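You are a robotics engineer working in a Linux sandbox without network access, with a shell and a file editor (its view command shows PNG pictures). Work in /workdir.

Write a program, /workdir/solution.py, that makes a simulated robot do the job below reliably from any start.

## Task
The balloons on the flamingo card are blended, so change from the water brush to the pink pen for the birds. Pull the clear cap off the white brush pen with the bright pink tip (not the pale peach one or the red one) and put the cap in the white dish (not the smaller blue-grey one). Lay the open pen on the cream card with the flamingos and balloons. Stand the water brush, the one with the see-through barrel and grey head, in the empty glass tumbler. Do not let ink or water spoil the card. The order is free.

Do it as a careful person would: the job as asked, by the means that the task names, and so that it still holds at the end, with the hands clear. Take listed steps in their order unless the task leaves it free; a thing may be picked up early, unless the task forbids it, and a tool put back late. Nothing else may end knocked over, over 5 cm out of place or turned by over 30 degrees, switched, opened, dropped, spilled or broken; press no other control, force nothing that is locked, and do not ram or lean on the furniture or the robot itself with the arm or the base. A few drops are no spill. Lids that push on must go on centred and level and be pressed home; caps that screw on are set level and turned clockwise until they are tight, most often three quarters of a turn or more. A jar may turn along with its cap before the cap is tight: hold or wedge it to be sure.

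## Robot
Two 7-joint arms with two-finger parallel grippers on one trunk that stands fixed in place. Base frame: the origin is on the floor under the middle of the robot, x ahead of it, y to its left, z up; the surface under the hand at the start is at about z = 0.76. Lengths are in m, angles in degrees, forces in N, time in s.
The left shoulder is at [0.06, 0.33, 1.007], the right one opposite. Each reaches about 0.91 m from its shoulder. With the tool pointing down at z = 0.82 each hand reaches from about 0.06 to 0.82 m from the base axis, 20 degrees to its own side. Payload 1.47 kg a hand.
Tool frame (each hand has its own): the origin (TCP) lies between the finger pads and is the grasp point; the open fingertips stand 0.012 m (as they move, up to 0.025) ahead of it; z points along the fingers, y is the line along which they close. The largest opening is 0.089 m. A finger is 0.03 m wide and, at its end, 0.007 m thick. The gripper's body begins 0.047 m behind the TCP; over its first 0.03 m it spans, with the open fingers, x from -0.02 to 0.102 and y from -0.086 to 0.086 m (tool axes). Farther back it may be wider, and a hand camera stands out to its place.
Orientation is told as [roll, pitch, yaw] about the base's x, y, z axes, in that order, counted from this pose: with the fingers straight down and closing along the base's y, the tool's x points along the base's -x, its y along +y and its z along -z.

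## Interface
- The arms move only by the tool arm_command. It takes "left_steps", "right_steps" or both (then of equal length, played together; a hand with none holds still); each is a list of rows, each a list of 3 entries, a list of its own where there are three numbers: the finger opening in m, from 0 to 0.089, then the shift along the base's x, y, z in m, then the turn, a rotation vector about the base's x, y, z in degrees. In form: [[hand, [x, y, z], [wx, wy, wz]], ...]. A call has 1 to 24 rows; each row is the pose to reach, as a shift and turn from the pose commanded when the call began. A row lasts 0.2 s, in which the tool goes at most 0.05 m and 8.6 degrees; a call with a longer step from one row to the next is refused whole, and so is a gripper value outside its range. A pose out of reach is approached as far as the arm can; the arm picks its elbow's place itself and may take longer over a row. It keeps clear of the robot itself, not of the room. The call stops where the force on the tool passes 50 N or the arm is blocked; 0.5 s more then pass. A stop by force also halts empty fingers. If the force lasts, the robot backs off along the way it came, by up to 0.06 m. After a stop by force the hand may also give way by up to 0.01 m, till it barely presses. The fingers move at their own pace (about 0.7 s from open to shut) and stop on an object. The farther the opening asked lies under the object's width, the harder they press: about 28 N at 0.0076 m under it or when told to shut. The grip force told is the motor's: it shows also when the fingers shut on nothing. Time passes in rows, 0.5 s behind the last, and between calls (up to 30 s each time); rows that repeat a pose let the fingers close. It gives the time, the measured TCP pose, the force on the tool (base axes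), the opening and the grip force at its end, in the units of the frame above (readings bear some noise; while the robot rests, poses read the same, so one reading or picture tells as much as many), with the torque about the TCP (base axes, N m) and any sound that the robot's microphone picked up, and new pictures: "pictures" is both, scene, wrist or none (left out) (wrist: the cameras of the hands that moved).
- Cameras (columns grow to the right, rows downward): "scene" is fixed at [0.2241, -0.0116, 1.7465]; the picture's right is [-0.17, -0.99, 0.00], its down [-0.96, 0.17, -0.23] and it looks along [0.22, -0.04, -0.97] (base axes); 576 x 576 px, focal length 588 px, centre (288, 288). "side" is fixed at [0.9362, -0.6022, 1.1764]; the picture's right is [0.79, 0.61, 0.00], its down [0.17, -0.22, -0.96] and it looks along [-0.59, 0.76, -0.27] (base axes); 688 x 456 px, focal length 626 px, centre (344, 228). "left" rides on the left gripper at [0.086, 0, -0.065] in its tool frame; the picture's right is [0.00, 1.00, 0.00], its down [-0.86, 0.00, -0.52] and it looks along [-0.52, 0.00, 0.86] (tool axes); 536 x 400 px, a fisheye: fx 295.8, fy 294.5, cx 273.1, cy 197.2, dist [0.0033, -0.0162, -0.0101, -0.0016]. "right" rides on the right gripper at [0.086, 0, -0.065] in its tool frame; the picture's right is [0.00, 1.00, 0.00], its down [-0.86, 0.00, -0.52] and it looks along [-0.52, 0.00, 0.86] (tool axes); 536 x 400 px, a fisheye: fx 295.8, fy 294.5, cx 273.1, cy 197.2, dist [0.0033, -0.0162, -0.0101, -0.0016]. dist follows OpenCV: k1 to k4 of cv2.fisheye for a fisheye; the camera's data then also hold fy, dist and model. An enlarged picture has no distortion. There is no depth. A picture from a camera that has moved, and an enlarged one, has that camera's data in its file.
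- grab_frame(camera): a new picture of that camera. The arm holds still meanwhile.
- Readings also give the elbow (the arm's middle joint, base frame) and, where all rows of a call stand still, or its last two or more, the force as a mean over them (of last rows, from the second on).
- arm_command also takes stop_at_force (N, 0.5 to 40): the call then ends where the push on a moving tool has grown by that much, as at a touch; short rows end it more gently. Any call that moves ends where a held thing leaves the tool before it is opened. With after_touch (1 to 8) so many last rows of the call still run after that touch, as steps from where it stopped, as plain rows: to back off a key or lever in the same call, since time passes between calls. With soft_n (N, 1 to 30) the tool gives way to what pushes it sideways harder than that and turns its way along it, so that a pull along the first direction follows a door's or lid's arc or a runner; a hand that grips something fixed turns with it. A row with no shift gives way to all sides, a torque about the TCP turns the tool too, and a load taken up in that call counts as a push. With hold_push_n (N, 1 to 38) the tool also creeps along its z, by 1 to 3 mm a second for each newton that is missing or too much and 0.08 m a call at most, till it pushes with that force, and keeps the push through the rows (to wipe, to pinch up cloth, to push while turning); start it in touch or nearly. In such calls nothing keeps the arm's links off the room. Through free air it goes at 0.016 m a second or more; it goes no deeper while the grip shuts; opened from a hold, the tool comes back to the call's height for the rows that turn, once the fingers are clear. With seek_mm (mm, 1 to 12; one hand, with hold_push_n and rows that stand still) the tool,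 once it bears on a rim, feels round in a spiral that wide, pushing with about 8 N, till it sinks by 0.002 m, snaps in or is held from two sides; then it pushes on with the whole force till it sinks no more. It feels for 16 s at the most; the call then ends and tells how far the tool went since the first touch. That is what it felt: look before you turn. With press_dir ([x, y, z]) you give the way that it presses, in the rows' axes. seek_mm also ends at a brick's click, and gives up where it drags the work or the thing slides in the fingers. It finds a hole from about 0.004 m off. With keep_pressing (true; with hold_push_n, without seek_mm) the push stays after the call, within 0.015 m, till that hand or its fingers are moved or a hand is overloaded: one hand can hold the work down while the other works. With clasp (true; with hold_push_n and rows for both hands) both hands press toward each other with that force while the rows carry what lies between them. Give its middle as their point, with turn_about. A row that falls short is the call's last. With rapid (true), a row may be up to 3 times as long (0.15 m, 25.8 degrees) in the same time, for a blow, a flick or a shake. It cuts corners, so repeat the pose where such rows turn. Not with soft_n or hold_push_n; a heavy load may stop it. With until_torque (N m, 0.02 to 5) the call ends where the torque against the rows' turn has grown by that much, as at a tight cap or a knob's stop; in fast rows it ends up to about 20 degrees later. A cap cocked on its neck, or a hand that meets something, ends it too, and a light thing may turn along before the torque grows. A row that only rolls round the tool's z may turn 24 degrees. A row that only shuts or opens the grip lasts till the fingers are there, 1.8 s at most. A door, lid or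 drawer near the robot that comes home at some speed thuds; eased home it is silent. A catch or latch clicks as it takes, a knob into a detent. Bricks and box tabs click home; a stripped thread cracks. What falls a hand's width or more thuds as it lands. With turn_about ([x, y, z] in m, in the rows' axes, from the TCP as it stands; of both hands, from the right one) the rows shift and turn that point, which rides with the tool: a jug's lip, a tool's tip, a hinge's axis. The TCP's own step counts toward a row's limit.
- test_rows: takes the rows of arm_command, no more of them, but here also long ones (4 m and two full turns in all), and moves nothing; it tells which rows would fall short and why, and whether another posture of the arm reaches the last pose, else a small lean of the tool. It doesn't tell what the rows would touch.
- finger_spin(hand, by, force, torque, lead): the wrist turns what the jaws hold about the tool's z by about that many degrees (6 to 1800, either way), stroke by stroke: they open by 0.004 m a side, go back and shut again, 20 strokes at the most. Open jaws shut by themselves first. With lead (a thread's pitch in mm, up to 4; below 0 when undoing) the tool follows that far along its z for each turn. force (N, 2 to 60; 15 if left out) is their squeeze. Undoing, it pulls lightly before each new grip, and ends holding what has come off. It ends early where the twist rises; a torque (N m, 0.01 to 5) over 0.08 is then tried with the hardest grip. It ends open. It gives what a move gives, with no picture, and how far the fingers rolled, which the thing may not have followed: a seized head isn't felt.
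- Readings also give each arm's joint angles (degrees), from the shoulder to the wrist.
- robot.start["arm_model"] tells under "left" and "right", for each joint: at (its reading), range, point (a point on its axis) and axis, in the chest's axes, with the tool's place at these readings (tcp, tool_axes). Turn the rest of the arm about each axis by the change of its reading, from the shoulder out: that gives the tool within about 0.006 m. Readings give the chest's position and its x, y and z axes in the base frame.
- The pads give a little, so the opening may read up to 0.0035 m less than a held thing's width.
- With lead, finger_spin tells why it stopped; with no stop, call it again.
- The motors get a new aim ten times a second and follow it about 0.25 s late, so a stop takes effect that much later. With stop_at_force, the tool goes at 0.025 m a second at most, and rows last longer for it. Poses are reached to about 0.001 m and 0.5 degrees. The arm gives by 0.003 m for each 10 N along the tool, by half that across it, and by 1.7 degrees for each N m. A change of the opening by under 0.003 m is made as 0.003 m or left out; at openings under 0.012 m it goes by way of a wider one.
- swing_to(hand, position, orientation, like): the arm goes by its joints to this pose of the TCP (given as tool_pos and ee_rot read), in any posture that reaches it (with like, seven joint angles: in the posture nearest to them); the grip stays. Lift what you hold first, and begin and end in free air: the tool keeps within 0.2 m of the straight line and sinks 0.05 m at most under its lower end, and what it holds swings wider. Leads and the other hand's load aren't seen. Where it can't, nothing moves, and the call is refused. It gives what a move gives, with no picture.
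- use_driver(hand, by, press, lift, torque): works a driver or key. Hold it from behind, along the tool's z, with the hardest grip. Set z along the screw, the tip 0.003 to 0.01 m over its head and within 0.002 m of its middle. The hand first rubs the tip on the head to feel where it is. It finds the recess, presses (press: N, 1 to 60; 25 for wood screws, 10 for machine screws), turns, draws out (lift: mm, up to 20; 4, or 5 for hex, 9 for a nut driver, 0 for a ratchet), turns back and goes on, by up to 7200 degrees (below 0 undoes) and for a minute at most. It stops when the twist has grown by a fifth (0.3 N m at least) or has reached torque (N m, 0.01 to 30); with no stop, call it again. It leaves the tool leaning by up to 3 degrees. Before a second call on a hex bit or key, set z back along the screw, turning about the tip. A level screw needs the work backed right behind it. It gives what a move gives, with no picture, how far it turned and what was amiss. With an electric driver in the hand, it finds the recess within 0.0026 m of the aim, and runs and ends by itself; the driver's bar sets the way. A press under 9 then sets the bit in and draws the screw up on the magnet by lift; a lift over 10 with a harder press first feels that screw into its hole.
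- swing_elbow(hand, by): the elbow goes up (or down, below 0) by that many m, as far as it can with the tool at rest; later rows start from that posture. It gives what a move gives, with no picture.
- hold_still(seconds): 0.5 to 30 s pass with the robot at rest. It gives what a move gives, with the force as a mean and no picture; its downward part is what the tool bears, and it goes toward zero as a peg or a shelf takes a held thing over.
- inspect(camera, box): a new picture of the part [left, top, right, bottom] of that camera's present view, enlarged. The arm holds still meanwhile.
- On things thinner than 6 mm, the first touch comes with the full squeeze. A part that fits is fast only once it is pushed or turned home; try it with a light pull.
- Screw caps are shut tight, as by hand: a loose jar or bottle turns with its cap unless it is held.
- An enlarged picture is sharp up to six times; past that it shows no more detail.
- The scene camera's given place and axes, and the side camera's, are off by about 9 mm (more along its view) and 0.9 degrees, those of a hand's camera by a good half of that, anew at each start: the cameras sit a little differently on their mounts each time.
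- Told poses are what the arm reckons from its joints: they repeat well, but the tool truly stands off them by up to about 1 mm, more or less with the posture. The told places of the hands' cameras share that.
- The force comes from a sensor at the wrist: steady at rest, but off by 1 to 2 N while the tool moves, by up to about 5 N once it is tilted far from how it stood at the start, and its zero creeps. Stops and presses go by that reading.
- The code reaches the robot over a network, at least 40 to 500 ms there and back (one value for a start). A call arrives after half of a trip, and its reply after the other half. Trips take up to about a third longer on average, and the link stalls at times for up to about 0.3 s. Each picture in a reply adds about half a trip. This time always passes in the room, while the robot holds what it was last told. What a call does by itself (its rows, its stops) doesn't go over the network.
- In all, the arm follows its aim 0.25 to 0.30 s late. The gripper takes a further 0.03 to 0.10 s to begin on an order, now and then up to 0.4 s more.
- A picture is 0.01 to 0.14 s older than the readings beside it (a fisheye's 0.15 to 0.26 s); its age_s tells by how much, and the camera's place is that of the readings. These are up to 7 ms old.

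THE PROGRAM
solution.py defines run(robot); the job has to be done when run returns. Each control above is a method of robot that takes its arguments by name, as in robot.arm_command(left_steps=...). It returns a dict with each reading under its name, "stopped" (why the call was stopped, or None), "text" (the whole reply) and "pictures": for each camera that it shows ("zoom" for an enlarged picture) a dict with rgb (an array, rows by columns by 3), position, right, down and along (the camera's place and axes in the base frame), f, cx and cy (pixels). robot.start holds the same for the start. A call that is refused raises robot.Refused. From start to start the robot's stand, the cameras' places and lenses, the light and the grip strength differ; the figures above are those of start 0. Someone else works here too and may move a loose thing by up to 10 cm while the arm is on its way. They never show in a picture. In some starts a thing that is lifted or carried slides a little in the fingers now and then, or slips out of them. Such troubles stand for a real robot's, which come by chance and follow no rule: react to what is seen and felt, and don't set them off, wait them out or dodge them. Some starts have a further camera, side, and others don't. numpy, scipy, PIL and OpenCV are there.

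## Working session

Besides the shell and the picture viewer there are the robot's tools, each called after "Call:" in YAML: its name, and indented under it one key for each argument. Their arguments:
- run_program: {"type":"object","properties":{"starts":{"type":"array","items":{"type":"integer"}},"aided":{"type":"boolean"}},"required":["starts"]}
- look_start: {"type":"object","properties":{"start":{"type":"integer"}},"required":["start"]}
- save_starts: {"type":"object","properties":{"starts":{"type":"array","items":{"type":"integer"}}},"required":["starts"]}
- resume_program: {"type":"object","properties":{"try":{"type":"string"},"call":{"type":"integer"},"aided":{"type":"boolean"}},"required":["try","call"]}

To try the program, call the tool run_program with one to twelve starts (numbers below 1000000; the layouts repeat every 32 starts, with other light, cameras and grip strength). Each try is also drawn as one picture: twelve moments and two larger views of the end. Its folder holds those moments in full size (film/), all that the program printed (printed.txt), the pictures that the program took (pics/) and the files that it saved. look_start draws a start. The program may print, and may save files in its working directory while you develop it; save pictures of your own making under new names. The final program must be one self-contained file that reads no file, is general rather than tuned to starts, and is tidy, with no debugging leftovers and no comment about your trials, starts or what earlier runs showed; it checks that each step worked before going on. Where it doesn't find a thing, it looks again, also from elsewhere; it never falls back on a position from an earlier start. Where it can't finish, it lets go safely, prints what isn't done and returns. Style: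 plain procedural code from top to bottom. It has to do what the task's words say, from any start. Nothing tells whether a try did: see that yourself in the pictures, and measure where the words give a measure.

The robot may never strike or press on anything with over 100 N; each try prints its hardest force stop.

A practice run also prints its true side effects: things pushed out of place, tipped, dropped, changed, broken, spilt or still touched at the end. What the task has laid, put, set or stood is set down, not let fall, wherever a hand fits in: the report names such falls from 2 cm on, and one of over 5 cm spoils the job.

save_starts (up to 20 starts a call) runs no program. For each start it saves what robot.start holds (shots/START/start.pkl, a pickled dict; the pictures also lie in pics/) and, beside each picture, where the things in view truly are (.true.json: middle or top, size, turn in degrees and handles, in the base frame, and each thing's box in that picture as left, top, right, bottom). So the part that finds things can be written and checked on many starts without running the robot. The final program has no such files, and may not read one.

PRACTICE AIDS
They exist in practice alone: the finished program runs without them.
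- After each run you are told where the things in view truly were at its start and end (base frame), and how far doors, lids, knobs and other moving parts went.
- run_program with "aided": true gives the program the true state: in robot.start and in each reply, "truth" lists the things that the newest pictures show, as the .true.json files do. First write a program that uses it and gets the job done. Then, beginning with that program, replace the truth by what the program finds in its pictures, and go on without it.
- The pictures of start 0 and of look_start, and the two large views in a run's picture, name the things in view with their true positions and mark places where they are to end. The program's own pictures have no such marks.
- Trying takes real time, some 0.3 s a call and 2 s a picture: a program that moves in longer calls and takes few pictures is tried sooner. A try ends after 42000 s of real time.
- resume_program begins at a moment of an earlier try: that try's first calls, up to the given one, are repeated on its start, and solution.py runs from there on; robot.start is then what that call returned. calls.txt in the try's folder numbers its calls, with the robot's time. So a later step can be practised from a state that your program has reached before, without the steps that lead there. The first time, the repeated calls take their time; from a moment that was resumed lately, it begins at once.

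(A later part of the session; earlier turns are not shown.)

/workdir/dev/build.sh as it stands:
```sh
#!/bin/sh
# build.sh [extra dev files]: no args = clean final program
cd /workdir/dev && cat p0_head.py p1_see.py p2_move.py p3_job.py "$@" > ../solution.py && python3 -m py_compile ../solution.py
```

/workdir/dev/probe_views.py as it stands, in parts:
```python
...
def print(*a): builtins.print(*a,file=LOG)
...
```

```bash
cd /workdir; dev/build.sh; wc solution.py; awk 'length>120{print FILENAME": "FNR": "length": "$0}' dev/p?_*.py; python3 - <<'E'
import ast,re
src=open('/workdir/solution.py').read(); t=ast.parse(src)
loads={n.id for n in ast.walk(t) if isinstance(n,ast.Name) and isinstance(n.ctx,ast.Load)}
for n in t.body:
    if isinstance(n,ast.FunctionDef):
        if n.name not in loads: print('unused def',n.name)
        st={x.id for x in ast.walk(n) if isinstance(x,ast.Name) and isinstance(x.ctx,ast.Store)}|{a.arg for a in n.args.args}
        ld={x.id for x in ast.walk(n) if isinstance(x,ast.Name) and isinstance(x.ctx,ast.Load)}
        if st-ld-{'_'}: print(n.name,st-ld-{'_'})
    elif isinstance(n,ast.Assign):
        for x in ast.walk(n):
            if isinstance(x,ast.Name) and isinstance(x.ctx,ast.Store) and x.id not in loads: print('unused',x.id)
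for k in ('pale','film','dark','white','pink','gaudy','line'): print(k,src.count(f'"{k}"'),end='; ')
E
sed -n '/- the job/,$p' solution.py
```

```text
  833  5001 40059 solution.py
dev/p1_see.py: 117: 121:     ends = [("film", core & within(end * a, 0.01, 0.023), core & within(end * a, 0.026, 0.038), 0.55) for end in (1, -1)]
dev/p1_see.py: 151: 122:     rim = [("line", part & (abs(out) < 0.0017), part & within(abs(out), 0.003, 0.007), 0.25) for part in sectors(a, b, 6)]
dev/p2_move.py: 60: 121:         rows = [[bot["grip"][hand], (to - origin).tolist(), Rotation.from_matrix(turn @ axes.T).as_rotvec(True).tolist()]
dev/p3_job.py: 46: 122:     pick_up_lying(bot, "right", "brush", BRUSH_GRIP - BRUSH_LENGTH / 2, lambda _, heading: (heading, 0, 0), "lying brush")
dev/p3_job.py: 59: 124:         if spot(bot, views, "tumbler", tumbler, 0.13) and brush_in_tumbler_score(views, bot["places"]["tumbler"][0]) > 0.61:
unused def run
pale 3; film 5; dark 3; white 5; pink 3; gaudy 2; line 2; # ---------------------------------------------------------------- the job

def pick_up_lying(bot, hand, thing, along, attitude_for, seen_as=None):
    """Pinch a thing that lies flat, at this distance from its middle along its heading."""
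    def pose_over(place, heading):
        return at_height(place + along * level(heading), LOOK_HEIGHT), attitude_for(place, heading)

    over, attitude = pose_over(*locate(bot, seen_as or thing))
    swing(bot, hand, at_height(over, CLEAR_HEIGHT), attitude)
    set_grip(bot, hand, 0.045)
    over, attitude = pose_over(*home_in(bot, hand, seen_as or thing, pose_over))
    set_grip(bot, hand, WIDTH[thing] + 0.016)
    bottom = TABLE + finger_drop(attitude[1])
    on_card = "card" in bot["places"] and apart(over, bot["places"]["card"][0]) < 0.075
    move(bot, hand, over, attitude)
    feel_down(bot, hand, at_height(over, bottom + (0.0065 if on_card else -0.005)), attitude)
    if place_of(bot, hand)[2] > bottom + 0.012:
        raise RuntimeError(f"something keeps the fingers from the {thing}")
    grasp(bot, hand, thing)
    move(bot, hand, at_height(over, CARRY_HEIGHT), attitude, pace=0.01)


def brush_attitude(place):
    """The right hand's attitude for holding the upright brush by its head, with the camera seeing the barrel."""
    return outward("right", place) + 145, -20, 0


def pick_up_standing_brush(bot):
    """Take the brush by its head: a squeeze on the barrel would press water out."""
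    def pose_over(place, _):
        return at_height(place, MAT + BRUSH_LENGTH + 0.05), brush_attitude(place)

    set_grip(bot, "right", 0.05)
    foot, _ = home_in(bot, "right", "standing brush", pose_over, radius=0.03)
    attitude = brush_attitude(foot)
    grip = foot + BRUSH_GRIP * UP - tool_axes(attitude) @ BRUSH_IN_HAND
    move(bot, "right", grip + 0.075 * UP, attitude)
    move(bot, "right", grip, attitude)
    grasp(bot, "right", "brush")
    move(bot, "right", grip + (TUMBLER_RIM + 0.016) * UP, attitude)


def raise_fallen_brush(bot):
    """Take the lying brush by its head and tip the hand till the brush hangs upright."""
    stand_aside(bot, "left")
    pick_up_lying(bot, "right", "brush", BRUSH_GRIP - BRUSH_LENGTH / 2, lambda _, heading: (heading, 0, 0), "lying brush")
    lift(bot, "right", CLEAR_HEIGHT)
    heading = outward("right", bot["places"]["tumbler"][0]) + 60
    move(bot, "right", place_of(bot, "right"), (heading, 0, 0))
    move(bot, "right", place_of(bot, "right"), (heading, 85, 0))


def brush_is_in_tumbler(bot):
    """Look into the tumbler, from a second side if need be."""
    tumbler, _ = locate(bot, "tumbler")
    for turn in (0, -60):
        swing(bot, "right", at_height(tumbler, CLEAR_HEIGHT), np.add(brush_attitude(tumbler), (turn, 0, 0)))
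        views = look(bot, "right")
        if spot(bot, views, "tumbler", tumbler, 0.13) and brush_in_tumbler_score(views, bot["places"]["tumbler"][0]) > 0.61:
            return True
    return False


def stand_brush_in_tumbler(bot):
    if not bot["load"]["right"]:
        if "brush" in bot["places"] and brush_is_in_tumbler(bot):
            return
        views = survey(bot)
        for thing in ("tumbler", "dish", "card", "pen"):
            spot(bot, views, thing)
        locate(bot, "tumbler")
        if "brush" in bot["places"] and spot_fallen(bot, views, "lying brush", bot["places"]["brush"][0], 0.25):
            raise_fallen_brush(bot)
        elif spot(bot, views, "standing brush"):
            pick_up_standing_brush(bot)
        else:
            raise RuntimeError("the water brush was not found")
    attitude = attitude_of(bot, "right")
    floor = TABLE + TUMBLER_FLOOR + BRUSH_GRIP - (tool_axes(attitude) @ BRUSH_IN_HAND)[2]

    def pose_over(place, _):
        return at_height(place - tool_axes(attitude) @ BRUSH_IN_HAND, floor + TUMBLER_RIM + 0.009), attitude

    tumbler = locate(bot, "tumbler")
    if attitude[1] < 45:
        tumbler = home_in(bot, "right", "tumbler", pose_over)
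    over, _ = pose_over(*tumbler)
    move(bot, "right", over, attitude)
    if not move(bot, "right", at_height(over, floor + 0.015), attitude, pace=0.005, touch=4):
        move(bot, "right", at_height(over, floor - 0.012), attitude, pace=0.002, touch=3)
    if place_of(bot, "right")[2] > floor + 0.04:
        move(bot, "right", over, attitude, pace=0.01)
        del bot["places"]["tumbler"]
        raise RuntimeError("the water brush did not go into the tumbler")
    set_grip(bot, "right", 0.03)
    move(bot, "right", over, attitude)
    if not brush_is_in_tumbler(bot):
        raise RuntimeError("the water brush is not seen in the tumbler")


def pull_apart(bot, axis, distance):
    """Move the hands apart along axis and return how hard the right one is then held back."""
    shares = np.minimum(np.arange(1, 9) / 6, 1)
    rows = {hand + "_steps": [[0.0, (-side * share * distance / 2 * axis).tolist(), [0, 0, 0]] for share in shares]
            for hand, side in SIDE.items()}
    take_reply(bot, bot["robot"].arm_command(**rows))
    return -np.dot(bot["now"]["right_contact_force"], axis)


def pull_cap_off(bot):
    """Over the bare table between tumbler and dish, the left hand holds the barrel and the right one pulls the cap."""
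    if bot["uncapped"]:
        return
    put_back(bot, "right")
    tumbler, dish = locate(bot, "tumbler")[0], locate(bot, "dish")[0]
    locate(bot, "pen")
    swing(bot, "right", at_height(tumbler + [0, -0.06, 0], CLEAR_HEIGHT + 0.04), (PULL_HEADING + 180, 0, 0))
    set_grip(bot, "right", 0.035)
    if not bot["load"]["left"]:
        pick_up_lying(bot, "left", "pen", PEN_GRIP, lambda _, heading: (heading, PEN_TILT, 0))

    # The hands lean away from each other, both about the pen's axis and along it.
    axis = level(PULL_HEADING)
    left, right = (PULL_HEADING, PEN_TILT, 30), (PULL_HEADING + 180, CAP_TILT, 30)
    left_in, right_in = (tool_axes((heading, 0, roll))[:, 2] for heading, _, roll in (left, right))
    free = at_height(tumbler + 0.62 * (dish - tumbler) - [0.02, 0, 0], TABLE)
    move(bot, "left", at_height(free, CARRY_HEIGHT), left)
    middle = at_height(free, CARRY_HEIGHT) + 0.02 * left_in - PEN_GRIP * axis
    grip = middle + PEN_CAP * axis - tool_axes(right) @ CAP_IN_HAND
    move(bot, "right", grip - 0.2 * right_in + 0.06 * axis, (right[0], 10, 30), pace=0.03)
    move(bot, "right", grip - 0.12 * right_in + 0.05 * axis, right, pace=0.03)
    move(bot, "right", grip - 0.04 * right_in, right, pace=0.03)

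    plane = np.array([axis, left_in])
    score, seen, turn = fit(look(bot, "right"), pen_tip_shape, middle, 0.035, range(-18, 19, 6), plane)
    if score < 0.75 or not bot["load"]["left"]:
        raise RuntimeError("the pen's pink tip is not seen in the left hand")
    shift = seen + PEN_CONE * (level(turn)[:2] @ plane - axis) - middle
    move(bot, "right", grip + shift - 0.03 * right_in, right)
    move(bot, "right", grip + shift, right, pace=0.01)
    grasp(bot, "right", "cap")

    # Fingertips alone would slide on the barrel, so the left hand takes it deeper before the pull.
    set_grip(bot, "left", 0.024)
    move(bot, "left", middle + shift + PEN_GRIP * axis - PEN_DEPTH * left_in, left, pace=0.005)
    grasp(bot, "left", "pen")

    slack = -np.dot(bot["now"]["right_contact_force"], axis)
    if any(pull_apart(bot, axis, distance) - slack < 4 for distance in (0.03, 0.008, 0.008)):
        bot["uncapped"] |= all(bot["load"].values())
    if not bot["uncapped"]:
        raise RuntimeError("the fingers slid before the cap came loose")
    pull_apart(bot, axis, 0.04)


def lay_pen_on_card(bot):
    if not bot["load"]["left"]:
        if bot["load"]["right"]:
            raise RuntimeError("the pen is not in the hand")
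        bot["places"].pop("pen", None)
        if apart(locate(bot, "pen")[0], locate(bot, "card")[0]) < 0.022:
            return
        stand_aside(bot, "right")
        pick_up_lying(bot, "left", "pen", PEN_GRIP, lambda _, heading: (heading, PEN_TILT, 0))
    elif abs(attitude_of(bot, "left")[2]) > 10:
        away = at_height(place_of(bot, "left") + [0.08, -0.015, 0], CARRY_HEIGHT)
        move(bot, "left", away, (PULL_HEADING + 10, PEN_TILT, 0))

    # Lengthwise and centred, the pen's wet tip lies beyond the card's edge.
    def pose_over(place, heading):
        heading = facing_out("left", place, heading)
        return at_height(place + PEN_GRIP * level(heading), CARRY_HEIGHT), (heading, PEN_TILT, 0)

    card, _ = locate(bot, "card")
    move(bot, "left", place_of(bot, "left"), (outward("left", card), PEN_TILT, 0))
    card, heading = home_in(bot, "left", "card", pose_over)
    over, attitude = pose_over(card, heading)
    move(bot, "left", over, attitude)

    # The fingers stop just short of the card: a touch would drag it.
    feel_down(bot, "left", at_height(over, MAT + finger_drop(PEN_TILT) + 0.0025), attitude)
    set_grip(bot, "left", 0.017)
    move(bot, "left", at_height(over, TABLE + 0.11), attitude, pace=0.01)
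    if not spot(bot, look(bot, "left"), "pen", card, 0.02):
        raise RuntimeError("the pen is not seen on the card")


def find_dish_from(bot, hand, attitude):
    """Look at the dish from a little short of it, where the fingers do not hide it."""
    def pose_over(place, _):
        return at_height(place - 0.05 * level(attitude[0]), LOOK_HEIGHT), attitude

    return home_in(bot, hand, "dish", pose_over)[0]


def cap_is_in_dish(bot, hand):
    dish = find_dish_from(bot, hand, (attitude_of(bot, hand)[0], CAP_TILT, 0))
    return dish_floor_unevenness(look(bot, hand)[0], dish) > 0.017


def put_cap_in_dish(bot):
    if bot["load"]["right"] and apart(locate(bot, "dish")[0], SHOULDER["right"]) > REACH:
        put_back(bot, "right")
    hand = "right" if bot["load"]["right"] == "cap" else "left"
    if not bot["load"][hand]:
        dish, _ = locate(bot, "dish")
        swing(bot, hand, at_height(dish, CLEAR_HEIGHT), (outward(hand, dish) - 120, CAP_TILT, 0))
        if cap_is_in_dish(bot, hand):
            return
        lost, _ = bot["places"].get("cap", (WORK_MIDDLE, 0))
        if not any(spot_fallen(bot, survey(bot), "cap", lost, radius) for radius in (0.2, WORK_RADIUS)):
            raise RuntimeError("the cap was not found")
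        stand_aside(bot, "right")
        pick_up_lying(bot, hand, "cap", 0, lambda place, heading: (facing_out(hand, place, heading), 0, 0))
        lift(bot, hand, LOOK_HEIGHT)
    elif bot["load"][hand] != "cap":
        raise RuntimeError("no hand is free for the cap")
    dish, _ = locate(bot, "dish")
    stand_aside(bot, "left" if hand == "right" else "right")
    attitude = (outward(hand, dish), CAP_TILT if hand == "right" else 0, 0)

    # The rim is crossed high enough for a cap that has slid and hangs by its end.
    over = at_height(find_dish_from(bot, hand, attitude), LOOK_HEIGHT)
    move(bot, hand, over, attitude)
    feel_down(bot, hand, at_height(over, TABLE + DISH_FLOOR + finger_drop(attitude[1]) - 0.005), attitude)
    set_grip(bot, hand, 0.02)
    move(bot, hand, over, attitude, pace=0.015)
    if not cap_is_in_dish(bot, hand):
        raise RuntimeError("the cap is not seen in the dish")


def attempt(bot, step, *arguments):
    """Run a step; return None if it worked, else what went wrong."""
    try:
        return step(bot, *arguments)
    except (RuntimeError, bot["robot"].Refused) as trouble:
        return str(trouble)


def work_through(bot, steps):
    """Try the steps in turn, each until it has worked or failed four times; return their last troubles."""
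    troubles = dict.fromkeys(steps, "not tried")
    for step in steps * 4:
        if troubles[step]:
            troubles[step] = attempt(bot, step)
            attempt(bot, clear_hands)
    return troubles


def run(robot):
    bot = {"robot": robot, "now": robot.start, "grip": dict.fromkeys(SIDE, WIDE_OPEN), "load": dict.fromkeys(SIDE),
           "taken from": {}, "shift": {}, "places": {}, "surveys": [], "uncapped": False}
    troubles = work_through(bot, [stand_brush_in_tumbler])
    troubles.update(work_through(bot, [pull_cap_off]))
    if bot["uncapped"]:
        troubles.update(work_through(bot, [lay_pen_on_card, put_cap_in_dish]))
    else:
        troubles.update(dict.fromkeys([lay_pen_on_card, put_cap_in_dish], "the cap is still on"))
    for hand in ("right", "left"):
        attempt(bot, put_back, hand)
    for step, trouble in troubles.items():
        if trouble:
            print(f"Not done: {step.__name__.replace('_', ' ')} ({trouble}).")
```

```bash
cd /workdir && cat dev/build.sh && cat dev/p0_head.py dev/p1_see.py
```

```text
#!/bin/sh
# build.sh [extra dev files]: no args = clean final program
cd /workdir/dev && cat p0_head.py p1_see.py p2_move.py p3_job.py "$@" > ../solution.py && python3 -m py_compile ../solution.py
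"""Stand the water brush in the tumbler, uncap the pink pen, lay it on the flamingo card and put its cap in the dish."""
import cv2
import numpy as np
from scipy.spatial.transform import Rotation

# The robot. MOUNT and FINGERTIP are in the tool frame.
SIDE = {"left": 1, "right": -1}
SHOULDER = {hand: np.array([0.06, 0.33 * side, 1.007]) for hand, side in SIDE.items()}
TOOL_DOWN = np.diag([-1.0, 1.0, -1.0])
MOUNT = np.array([0.086, 0.0, -0.065])
MOUNT_AXES = np.array([[0.0, 1.0, 0.0], [-0.856, 0.0, -0.517], [-0.517, 0.0, 0.856]]).T
FINGERTIP = np.array([0.012, 0.0508, 0.013])
WIDE_OPEN, REACH = 0.089, 0.815
UP = np.array([0.0, 0.0, 1.0])

# The things. Places along the pen count from its middle toward its tip.
TABLE = 0.76
MAT = TABLE + 0.005
WOOD_TINT = np.array([0.11, 0.0, -0.21])
PEN_CONE, PEN_CAP, PEN_GRIP = 0.038, 0.046, -0.025
CARD_HALF = (0.0565, 0.041)
DISH_RADIUS, DISH_RIM, DISH_FLOOR = 0.05, 0.031, 0.007
TUMBLER_RADIUS, TUMBLER_RIM, TUMBLER_FLOOR = 0.0385, 0.091, 0.012
BRUSH_LENGTH, BRUSH_GRIP = 0.145, 0.103
WIDTH = {"pen": 0.01, "cap": 0.012, "brush": 0.0145}

# How they are handled.
WORK_MIDDLE, WORK_RADIUS = np.array([0.55, 0.0, TABLE]), 0.45
VIEWPOINTS = ([(0.58, 0.17, 1.08, 0), (0.46, 0.19, 1.08, 4), (0.40, 0.21, 1.06, 22)],
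              [(0.62, 0.27, 1.04, 0), (0.50, 0.13, 1.02, 2), (0.42, 0.26, 1.04, 16)])
CLEAR_HEIGHT, LOOK_HEIGHT, CARRY_HEIGHT = TABLE + 0.24, TABLE + 0.125, TABLE + 0.058
PULL_HEADING, PEN_TILT, CAP_TILT, PEN_DEPTH = -155, 20, 25, 0.0115
CAP_IN_HAND, BRUSH_IN_HAND = np.array([-0.002, 0.0, 0.008]), np.array([0.0, 0.0, 0.012])


# ---------------------------------------------------------------- geometry

def wrap(angle):
    return (angle + 180) % 360 - 180


def level(heading):
    """The level unit vector with this heading."""
    return np.array([np.cos(np.radians(heading)), np.sin(np.radians(heading)), 0.0])


def bearing(vector):
    return float(np.degrees(np.arctan2(vector[1], vector[0])))


def at_height(point, z):
    return np.array([point[0], point[1], z])


def apart(a, b):
    """The level distance between two points."""
    return float(np.hypot(a[0] - b[0], a[1] - b[1]))


def ramp(value, zero, one):
    return np.clip((value - zero) / (one - zero), 0, 1)


def within(value, low, high):
    return (value >= low) & (value <= high)


# ---------------------------------------------------------------- pictures

def pixels(lens, local):
    """Where points given in a hand camera's own axes appear in its fisheye picture."""
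    x, y, z = np.moveaxis(np.asarray(local, np.float32), -1, 0)
    radius = np.hypot(x, y) + 1e-9
    angle = np.minimum(np.arctan2(radius, z), 1.3)
    scale = angle * (1 + sum(k * angle ** (2 * i + 2) for i, k in enumerate(lens["dist"]))) / radius
    return np.stack([lens["cx"] + lens["f"] * scale * x, lens["cy"] + lens["fy"] * scale * y], -1).astype(np.float32)


def mount_shift(pictures):
    """How far a hand camera sits off its told place (camera axes), from where its wide open fingertips appear."""
    brightest = np.max([picture["rgb"].max(axis=2) for picture in pictures], axis=0).astype(np.float32)
    dark = ramp(brightest / np.median(brightest), 0.7, 0.35)
    lens = pictures[0]
    matrix = np.array([[lens["f"], 0, lens["cx"]], [0, lens["fy"], lens["cy"]], [0, 0, 1]])
    outline = cv2.fillPoly(np.zeros((41, 61), np.float32), [np.array([[22, 14], [38, 14], [49, 40], [15, 40]])], 1)
    normal, target = np.zeros((3, 3)), np.zeros(3)
    for side in (1, -1):
        tip = (FINGERTIP * [1, side, 1] - MOUNT) @ MOUNT_AXES
        left, top = np.round(pixels(lens, tip) - [30 + 42, 14 + 36]).astype(int)
        misfit = cv2.matchTemplate(dark[top:top + 113, left:left + 145], outline[:, ::side].copy(), cv2.TM_SQDIFF)
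        pixel = np.add(cv2.minMaxLoc(misfit)[2], [left + 30.0, top + 14.0])
        ray = np.append(cv2.fisheye.undistortPoints(pixel.reshape(1, 1, 2), matrix, np.array(lens["dist"])), 1)
        across = np.eye(3) - np.outer(ray, ray) / (ray @ ray)
        normal += across
        target += across @ tip
    return np.linalg.solve(normal, target)


def make_view(hand, picture, shift, opening):
    """A hand camera's picture as redness, blueness and lightness judged against the wood, with the fingers masked."""
    rgb = np.log(picture["rgb"].astype(np.float32) + 5)
    r, g, b = np.moveaxis(rgb, -1, 0)
    woody = within(r - g, 0, 0.33) & (b - g < -0.1) & (g > np.median(g))
    r, g, b = np.moveaxis(rgb - np.median(rgb[woody if woody.any() else g > 0], axis=0) + WOOD_TINT, -1, 0)
    rows, columns = np.indices(g.shape)
    clear = (np.hypot(columns - picture["cx"], rows - picture["cy"]) < 0.95 * picture["f"]).astype(np.float32)
    inner, outer = (opening / 2 - 0.002 if opening > 0.015 else 0), opening / 2 + 0.014
    tip = np.interp(opening, [0.04, WIDE_OPEN], [0.026, 0.014])
    finger = np.array([[0.014, inner, tip], [0.014, outer, tip], [-0.015, inner, tip], [-0.015, inner, -0.045],
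                       [0.014, outer + 0.02, -0.045]])
    link = np.array([[0.014, inner + 0.006, tip - 0.04], [0.014, 0.09, -0.04], [0.014, 0.09, -0.06], [0, inner, -0.06]])
    for corners in (finger, link, finger * [1, -1, 1], link * [1, -1, 1]):
        outline = pixels(picture, (corners - MOUNT) @ MOUNT_AXES - shift).astype(np.int32)
        cv2.fillConvexPoly(clear, cv2.convexHull(outline), 0)
    clear[-45:] = 0
    axes = np.array([picture["right"], picture["down"], picture["along"]]).T
    return {"hand": hand, "lens": picture, "axes": axes, "place": picture["position"] + axes @ shift,
            "layers": np.dstack([r - g, b - g, g, clear]).astype(np.float32)}


def sample(view, points):
    """Redness, blueness, lightness and visibility of a grid of points."""
    where = pixels(view["lens"], (points - view["place"]) @ view["axes"])
    return np.moveaxis(cv2.remap(view["layers"], where, None, cv2.INTER_LINEAR), -1, 0)


def grid(centre, radius, step, plane=np.eye(3)):
    """A square grid of points in the plane spanned by the first two rows of plane."""
    ticks = np.arange(-round(radius / step), round(radius / step) + 1) * step
    return centre + ticks[:, None, None] * plane[0] + ticks[None, :, None] * plane[1]


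def haze(blue, light):
    """Higher where clear plastic makes the wood greyer or the mat lighter."""
    return 0.3 * light + np.minimum(blue, 0)


def without_specks(image, width):
    """The image with every bright spot or line that is narrower than width (pixels) taken out."""
    disc = cv2.getStructuringElement(cv2.MORPH_ELLIPSE, (2 * round(width / 2) + 1,) * 2)
    return cv2.morphologyEx(image, cv2.MORPH_OPEN, disc)


def chart(views, points, step):
    """Maps of how a flat grid of points looks, each point taken mostly from the nearest camera that sees it."""
    total, weights = 0, 0
    for view in views:
        layers = sample(view, points)
        weight = (layers[3] > 0.99) / np.linalg.norm(points - view["place"], axis=-1) ** 10
        total, weights = total + layers[:3] * weight, weights + weight
    red, blue, light = (total / np.maximum(weights, 1e-9)).astype(np.float32)
    pale, hazy = blue + light, without_specks(haze(blue, light), 0.006 / step)
    return {"seen": (weights > 0).astype(np.float32),
            "pale": pale,
            "film": ramp(hazy - without_specks(hazy, 0.022 / step), 0.015, 0.08),
            "dark": ramp(light, -0.3, -0.8),
            "white": ramp(blue, -0.15, -0.08) * ramp(light, -0.7, -0.35) * ramp(abs(red), 0.16, 0.08),
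            "pink": ramp(red, 0.08, 0.22) * ramp(blue, -0.02, 0.05) * ramp(light, -1.3, -0.9),
            "gaudy": ramp(red - without_specks(red, 0.016 / step), 0.03, 0.13) * ramp(light, -1.2, -0.8),
            "line": ramp(pale - without_specks(pale, 0.008 / step), 0.02, 0.12)}


# ---------------------------------------------------------------- what the things look like
# A shape lists its marks as (map, where it is high, where it is low, a clear difference);
# a runs along the thing and b across it.

def pen_tip_shape(a, b):
    a, core = a - PEN_CONE, abs(b) < 0.003
    return [("pink", core & within(a, 0.001, 0.018), within(abs(b), 0.006, 0.011) & within(a, 0, 0.02), 0.5),
            ("pink", core & within(a, 0, 0.008), core & within(a, -0.008, 0), 0.5)]


def pen_shape(a, b):
    along = within(a, -0.064, 0.03)
    barrel = along & (abs(b) < 0.0035)
    flanks = [("pale", barrel, along & within(side * b, 0.005, 0.009), 0.2) for side in (1, -1)]
    return pen_tip_shape(a, b) + flanks + [("white", barrel & (a < -0.02), None, 0.6)]


def cap_shape(a, b):
    along, core = abs(a) < 0.023, abs(b) < 0.005
    flanks = [("film", along & core & (end * a >= 0), along & (end * a >= 0) & within(side * b, 0.007, 0.013), 0.55)
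              for side in (1, -1) for end in (1, -1)]
    ends = [("film", core & within(end * a, 0.01, 0.023), core & within(end * a, 0.026, 0.038), 0.55) for end in (1, -1)]
    return flanks + ends + [("dark", None, np.hypot(a, b) < 0.02, 0.5)]


def lying_brush_shape(a, b):
    a, core = a + BRUSH_LENGTH / 2, abs(b) < 0.005
    halves = (within(a, 0.003, 0.04), within(a, 0.04, 0.08))
    flanks = [("film", half & core, half & within(side * b, 0.008, 0.014), 0.45) for side in (1, -1) for half in halves]
    foot = ("film", core & within(a, 0.001, 0.012), core & within(a, -0.014, -0.002), 0.45)
    head = ("dark", (abs(b) < 0.003) & within(a, 0.095, 0.125), None, 0.5)
    tip = ("pale", (abs(b) < 0.0018) & within(a, 0.131, 0.14), (abs(b) < 0.0018) & within(a, 0.118, 0.13), 0.4)
    return flanks + [foot, head, tip]


def card_shape(a, b):
    inset_a, inset_b = CARD_HALF[0] - abs(a), CARD_HALF[1] - abs(b)
    edges = [("white", within(inset, 0, 0.009) & half & (other > 0), within(inset, -0.009, 0) & half & (other > 0), 0.5)
             for inset, other, halves in ((inset_a, inset_b, (a > 0, a < 0)), (inset_b, inset_a, (b > 0, b < 0)))
             for half in halves]
    return edges + [("gaudy", (inset_a > 0.008) & (inset_b > 0.006), None, 0.03)] * 2


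def sectors(a, b, count):
    index = np.floor(np.arctan2(b, a) / (2 * np.pi) * count) % count
    return [index == k for k in range(count)]


def dish_shape(a, b):
    out = np.hypot(a, b) - DISH_RADIUS
    return [("white", part & within(out, -0.006, 0), part & within(out, 0, 0.006), 0.5) for part in sectors(a, b, 10)]


def tumbler_shape(a, b):
    out = np.hypot(a, b) - TUMBLER_RADIUS
    rim = [("line", part & (abs(out) < 0.0017), part & within(abs(out), 0.003, 0.007), 0.25) for part in sectors(a, b, 6)]
    return rim + [("white", None, out < -0.005, 0.7)] * 2


# ---------------------------------------------------------------- finding things

def best_fit(views, shape, centre, radius, headings, step, plane):
    """The score (0 to 1), place and heading at which a flat shape fits best."""
    points = grid(centre, radius + 0.085, step, plane)
    maps = chart(views, points, step)
    offsets = grid(np.zeros(3), 0.085, step)
    allowed = np.linalg.norm(points - centre, axis=-1) <= radius
    best = (-1.0, centre, 0.0)
    for heading in headings:
        marks = shape(offsets @ level(heading), offsets @ level(heading + 90))
        score = allowed.astype(np.float32)
        for name, high, low, clear in marks:
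            difference, visible = float(high is None), 1.0
            for sign, region in ((1, high), (-1, low)):
                if region is not None:
                    kernel = region.astype(np.float32) / region.sum()
                    share = cv2.filter2D(maps["seen"], -1, kernel)
                    difference += sign * cv2.filter2D(maps[name] * maps["seen"], -1, kernel) / np.maximum(share, 0.1)
                    visible = np.minimum(visible, ramp(share, 0.15, 0.5))
            score *= visible * np.tanh(np.maximum(difference / clear, 0.01)) + (1 - visible) * 0.25
        peak = np.unravel_index(score.argmax(), score.shape)
        if score[peak] ** (1 / len(marks)) > best[0]:
            best = (float(score[peak] ** (1 / len(marks))), points[peak], float(heading))
    return best


def fit(views, shape, centre, radius, headings=(0,), plane=np.eye(3)):
    """Fit a flat shape coarsely within radius of centre, then finely."""
    _, place, heading = best_fit(views, shape, centre, radius, headings, 0.0025, plane)
    headings = heading + np.arange(-5, 6) if len(headings) > 1 else headings
    return best_fit(views, shape, place, 0.006, headings, 0.001, plane)


def find_pen(views, near, radius):
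    return fit(views, pen_shape, at_height(near, TABLE + 0.007), radius, range(0, 360, 6))


def find_cap(views, near, radius):
    return fit(views, cap_shape, at_height(near, TABLE + 0.007), radius, range(0, 180, 10))


def find_lying_brush(views, near, radius):
    return fit(views, lying_brush_shape, at_height(near, TABLE + 0.009), radius, range(0, 360, 6))


def find_card(views, near, radius):
    return fit(views, card_shape, at_height(near, MAT), radius, range(0, 180, 9))


def find_dish(views, near, radius):
    return fit(views, dish_shape, at_height(near, TABLE + DISH_RIM), radius)


def find_tumbler(views, near, radius):
    return fit(views, tumbler_shape, at_height(near, TABLE + TUMBLER_RIM), radius)


def brush_evidence(view, feet, axis):
    """For each foot point: how much the view shows a hazy barrel with a dark head and pale bristles rising from it
    along axis (a log score), and whether it can see that place."""
    aside = np.cross(feet - view["place"], axis)
    aside /= np.linalg.norm(aside, axis=-1, keepdims=True) + 1e-9
    away = np.cross(axis, aside)
    strips = [np.mean([sample(view, feet + offset * aside + rise * axis) for rise in np.arange(0.005, 0.075, 0.01)], 0)
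              for offset in (-0.0105, -0.004, 0.004, 0.0105)]
    foot, before = sample(view, feet - 0.002 * away), sample(view, feet - 0.011 * away)
    head, cone, root, tip = (sample(view, feet + rise * axis) for rise in (0.112, 0.126, 0.133, 0.137))
    hazes = [haze(layers[1], layers[2]) for layers in strips + [foot, before]]
    marks = [(hazes[1] - hazes[0]) / 0.11, (hazes[2] - hazes[3]) / 0.11, 0.3 + (hazes[4] - hazes[5]) / 0.2,
             (0.1 - (strips[1][2] + strips[2][2]) / 2) / 0.25, (-0.2 - head[2]) / 0.5,
             0.3 + (tip[2] - head[2]) / 0.8, 0.6 + (root[2] - cone[2]) / 0.8]
    return np.log(np.tanh(np.maximum(marks, 0.03))).mean(axis=0), np.min([foot[3], head[3], tip[3]], axis=0)


def find_standing_brush(views, near, radius, floor=MAT, axis=UP):
    """The best foot point that the cameras of all the hands agree on; far views may be a few millimetres off."""
    place = at_height(near, floor)
    hands = {view["hand"] for view in views}
    for reach, step in ((radius, 0.003), (0.012, 0.001)):
        feet = grid(place, reach, step)
        score = 1.0
        for hand in hands:
            total, weights = 0.05 * np.log(0.3), 0.05
            for view in (view for view in views if view["hand"] == hand):
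                evidence, visible = brush_evidence(view, feet, axis)
                slack = 2 * max(round(0.02 * (view["place"][2] - floor - 0.2) / step), 0) + 1
                evidence = cv2.dilate(cv2.GaussianBlur(evidence, (0, 0), 0.001 / step), np.ones((slack, slack)))
                total, weights = total + visible * evidence, weights + visible
            score = score * np.exp(total / weights / len(hands))
        score = cv2.GaussianBlur(score, (0, 0), 0.001 / step)
        place = feet[np.unravel_index(score.argmax(), score.shape)]
    return float(score.max()), place, 0.0


def brush_in_tumbler_score(views, tumbler):
    """How well the views show the brush in the tumbler, upright or leaning on its rim."""
    floor = TABLE + TUMBLER_FLOOR
    scores = [find_standing_brush(views, tumbler, 0.021, floor)[0]]
    for heading in range(0, 360, 12):
        for slope in (0.25, 0.37, 0.5, 0.65):
            foot = tumbler + (TUMBLER_RADIUS - 0.008 - slope * (TUMBLER_RIM - TUMBLER_FLOOR)) * level(heading)
            axis = (UP + slope * level(heading)) / np.hypot(1, slope)
            scores.append(find_standing_brush(views, foot, 0.012, floor, axis)[0])
    return max(scores)


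def dish_floor_unevenness(view, dish):
    """How far the lightness of the dish's floor departs from the smooth shading that it has when empty."""
    offsets = grid(np.zeros(3), 0.03, 0.001)
    layers = sample(view, at_height(dish, TABLE + DISH_FLOOR) + offsets)
    light, visible = (cv2.GaussianBlur(layer, (0, 0), 1.2) for layer in layers[2:])
    floor = (np.linalg.norm(offsets, axis=-1) < 0.02) & (visible > 0.99)
    a, b, _ = offsets[floor].T
    smooth = np.column_stack([a ** i * b ** j for i in range(3) for j in range(3 - i)])
    return float(np.std(light[floor] - smooth @ np.linalg.lstsq(smooth, light[floor], rcond=None)[0]))


# For each thing: its finder, and the score that counts as seen in a survey and in a single close look.
FINDERS = {"pen": (find_pen, 0.86, 0.84), "cap": (find_cap, 0.8, 0.8), "card": (find_card, 0.68, 0.63),
           "dish": (find_dish, 0.68, 0.58), "tumbler": (find_tumbler, 0.78, 0.75),
           "standing brush": (find_standing_brush, 0.62, 0.7), "lying brush": (find_lying_brush, 0.86, 0.78)}
```

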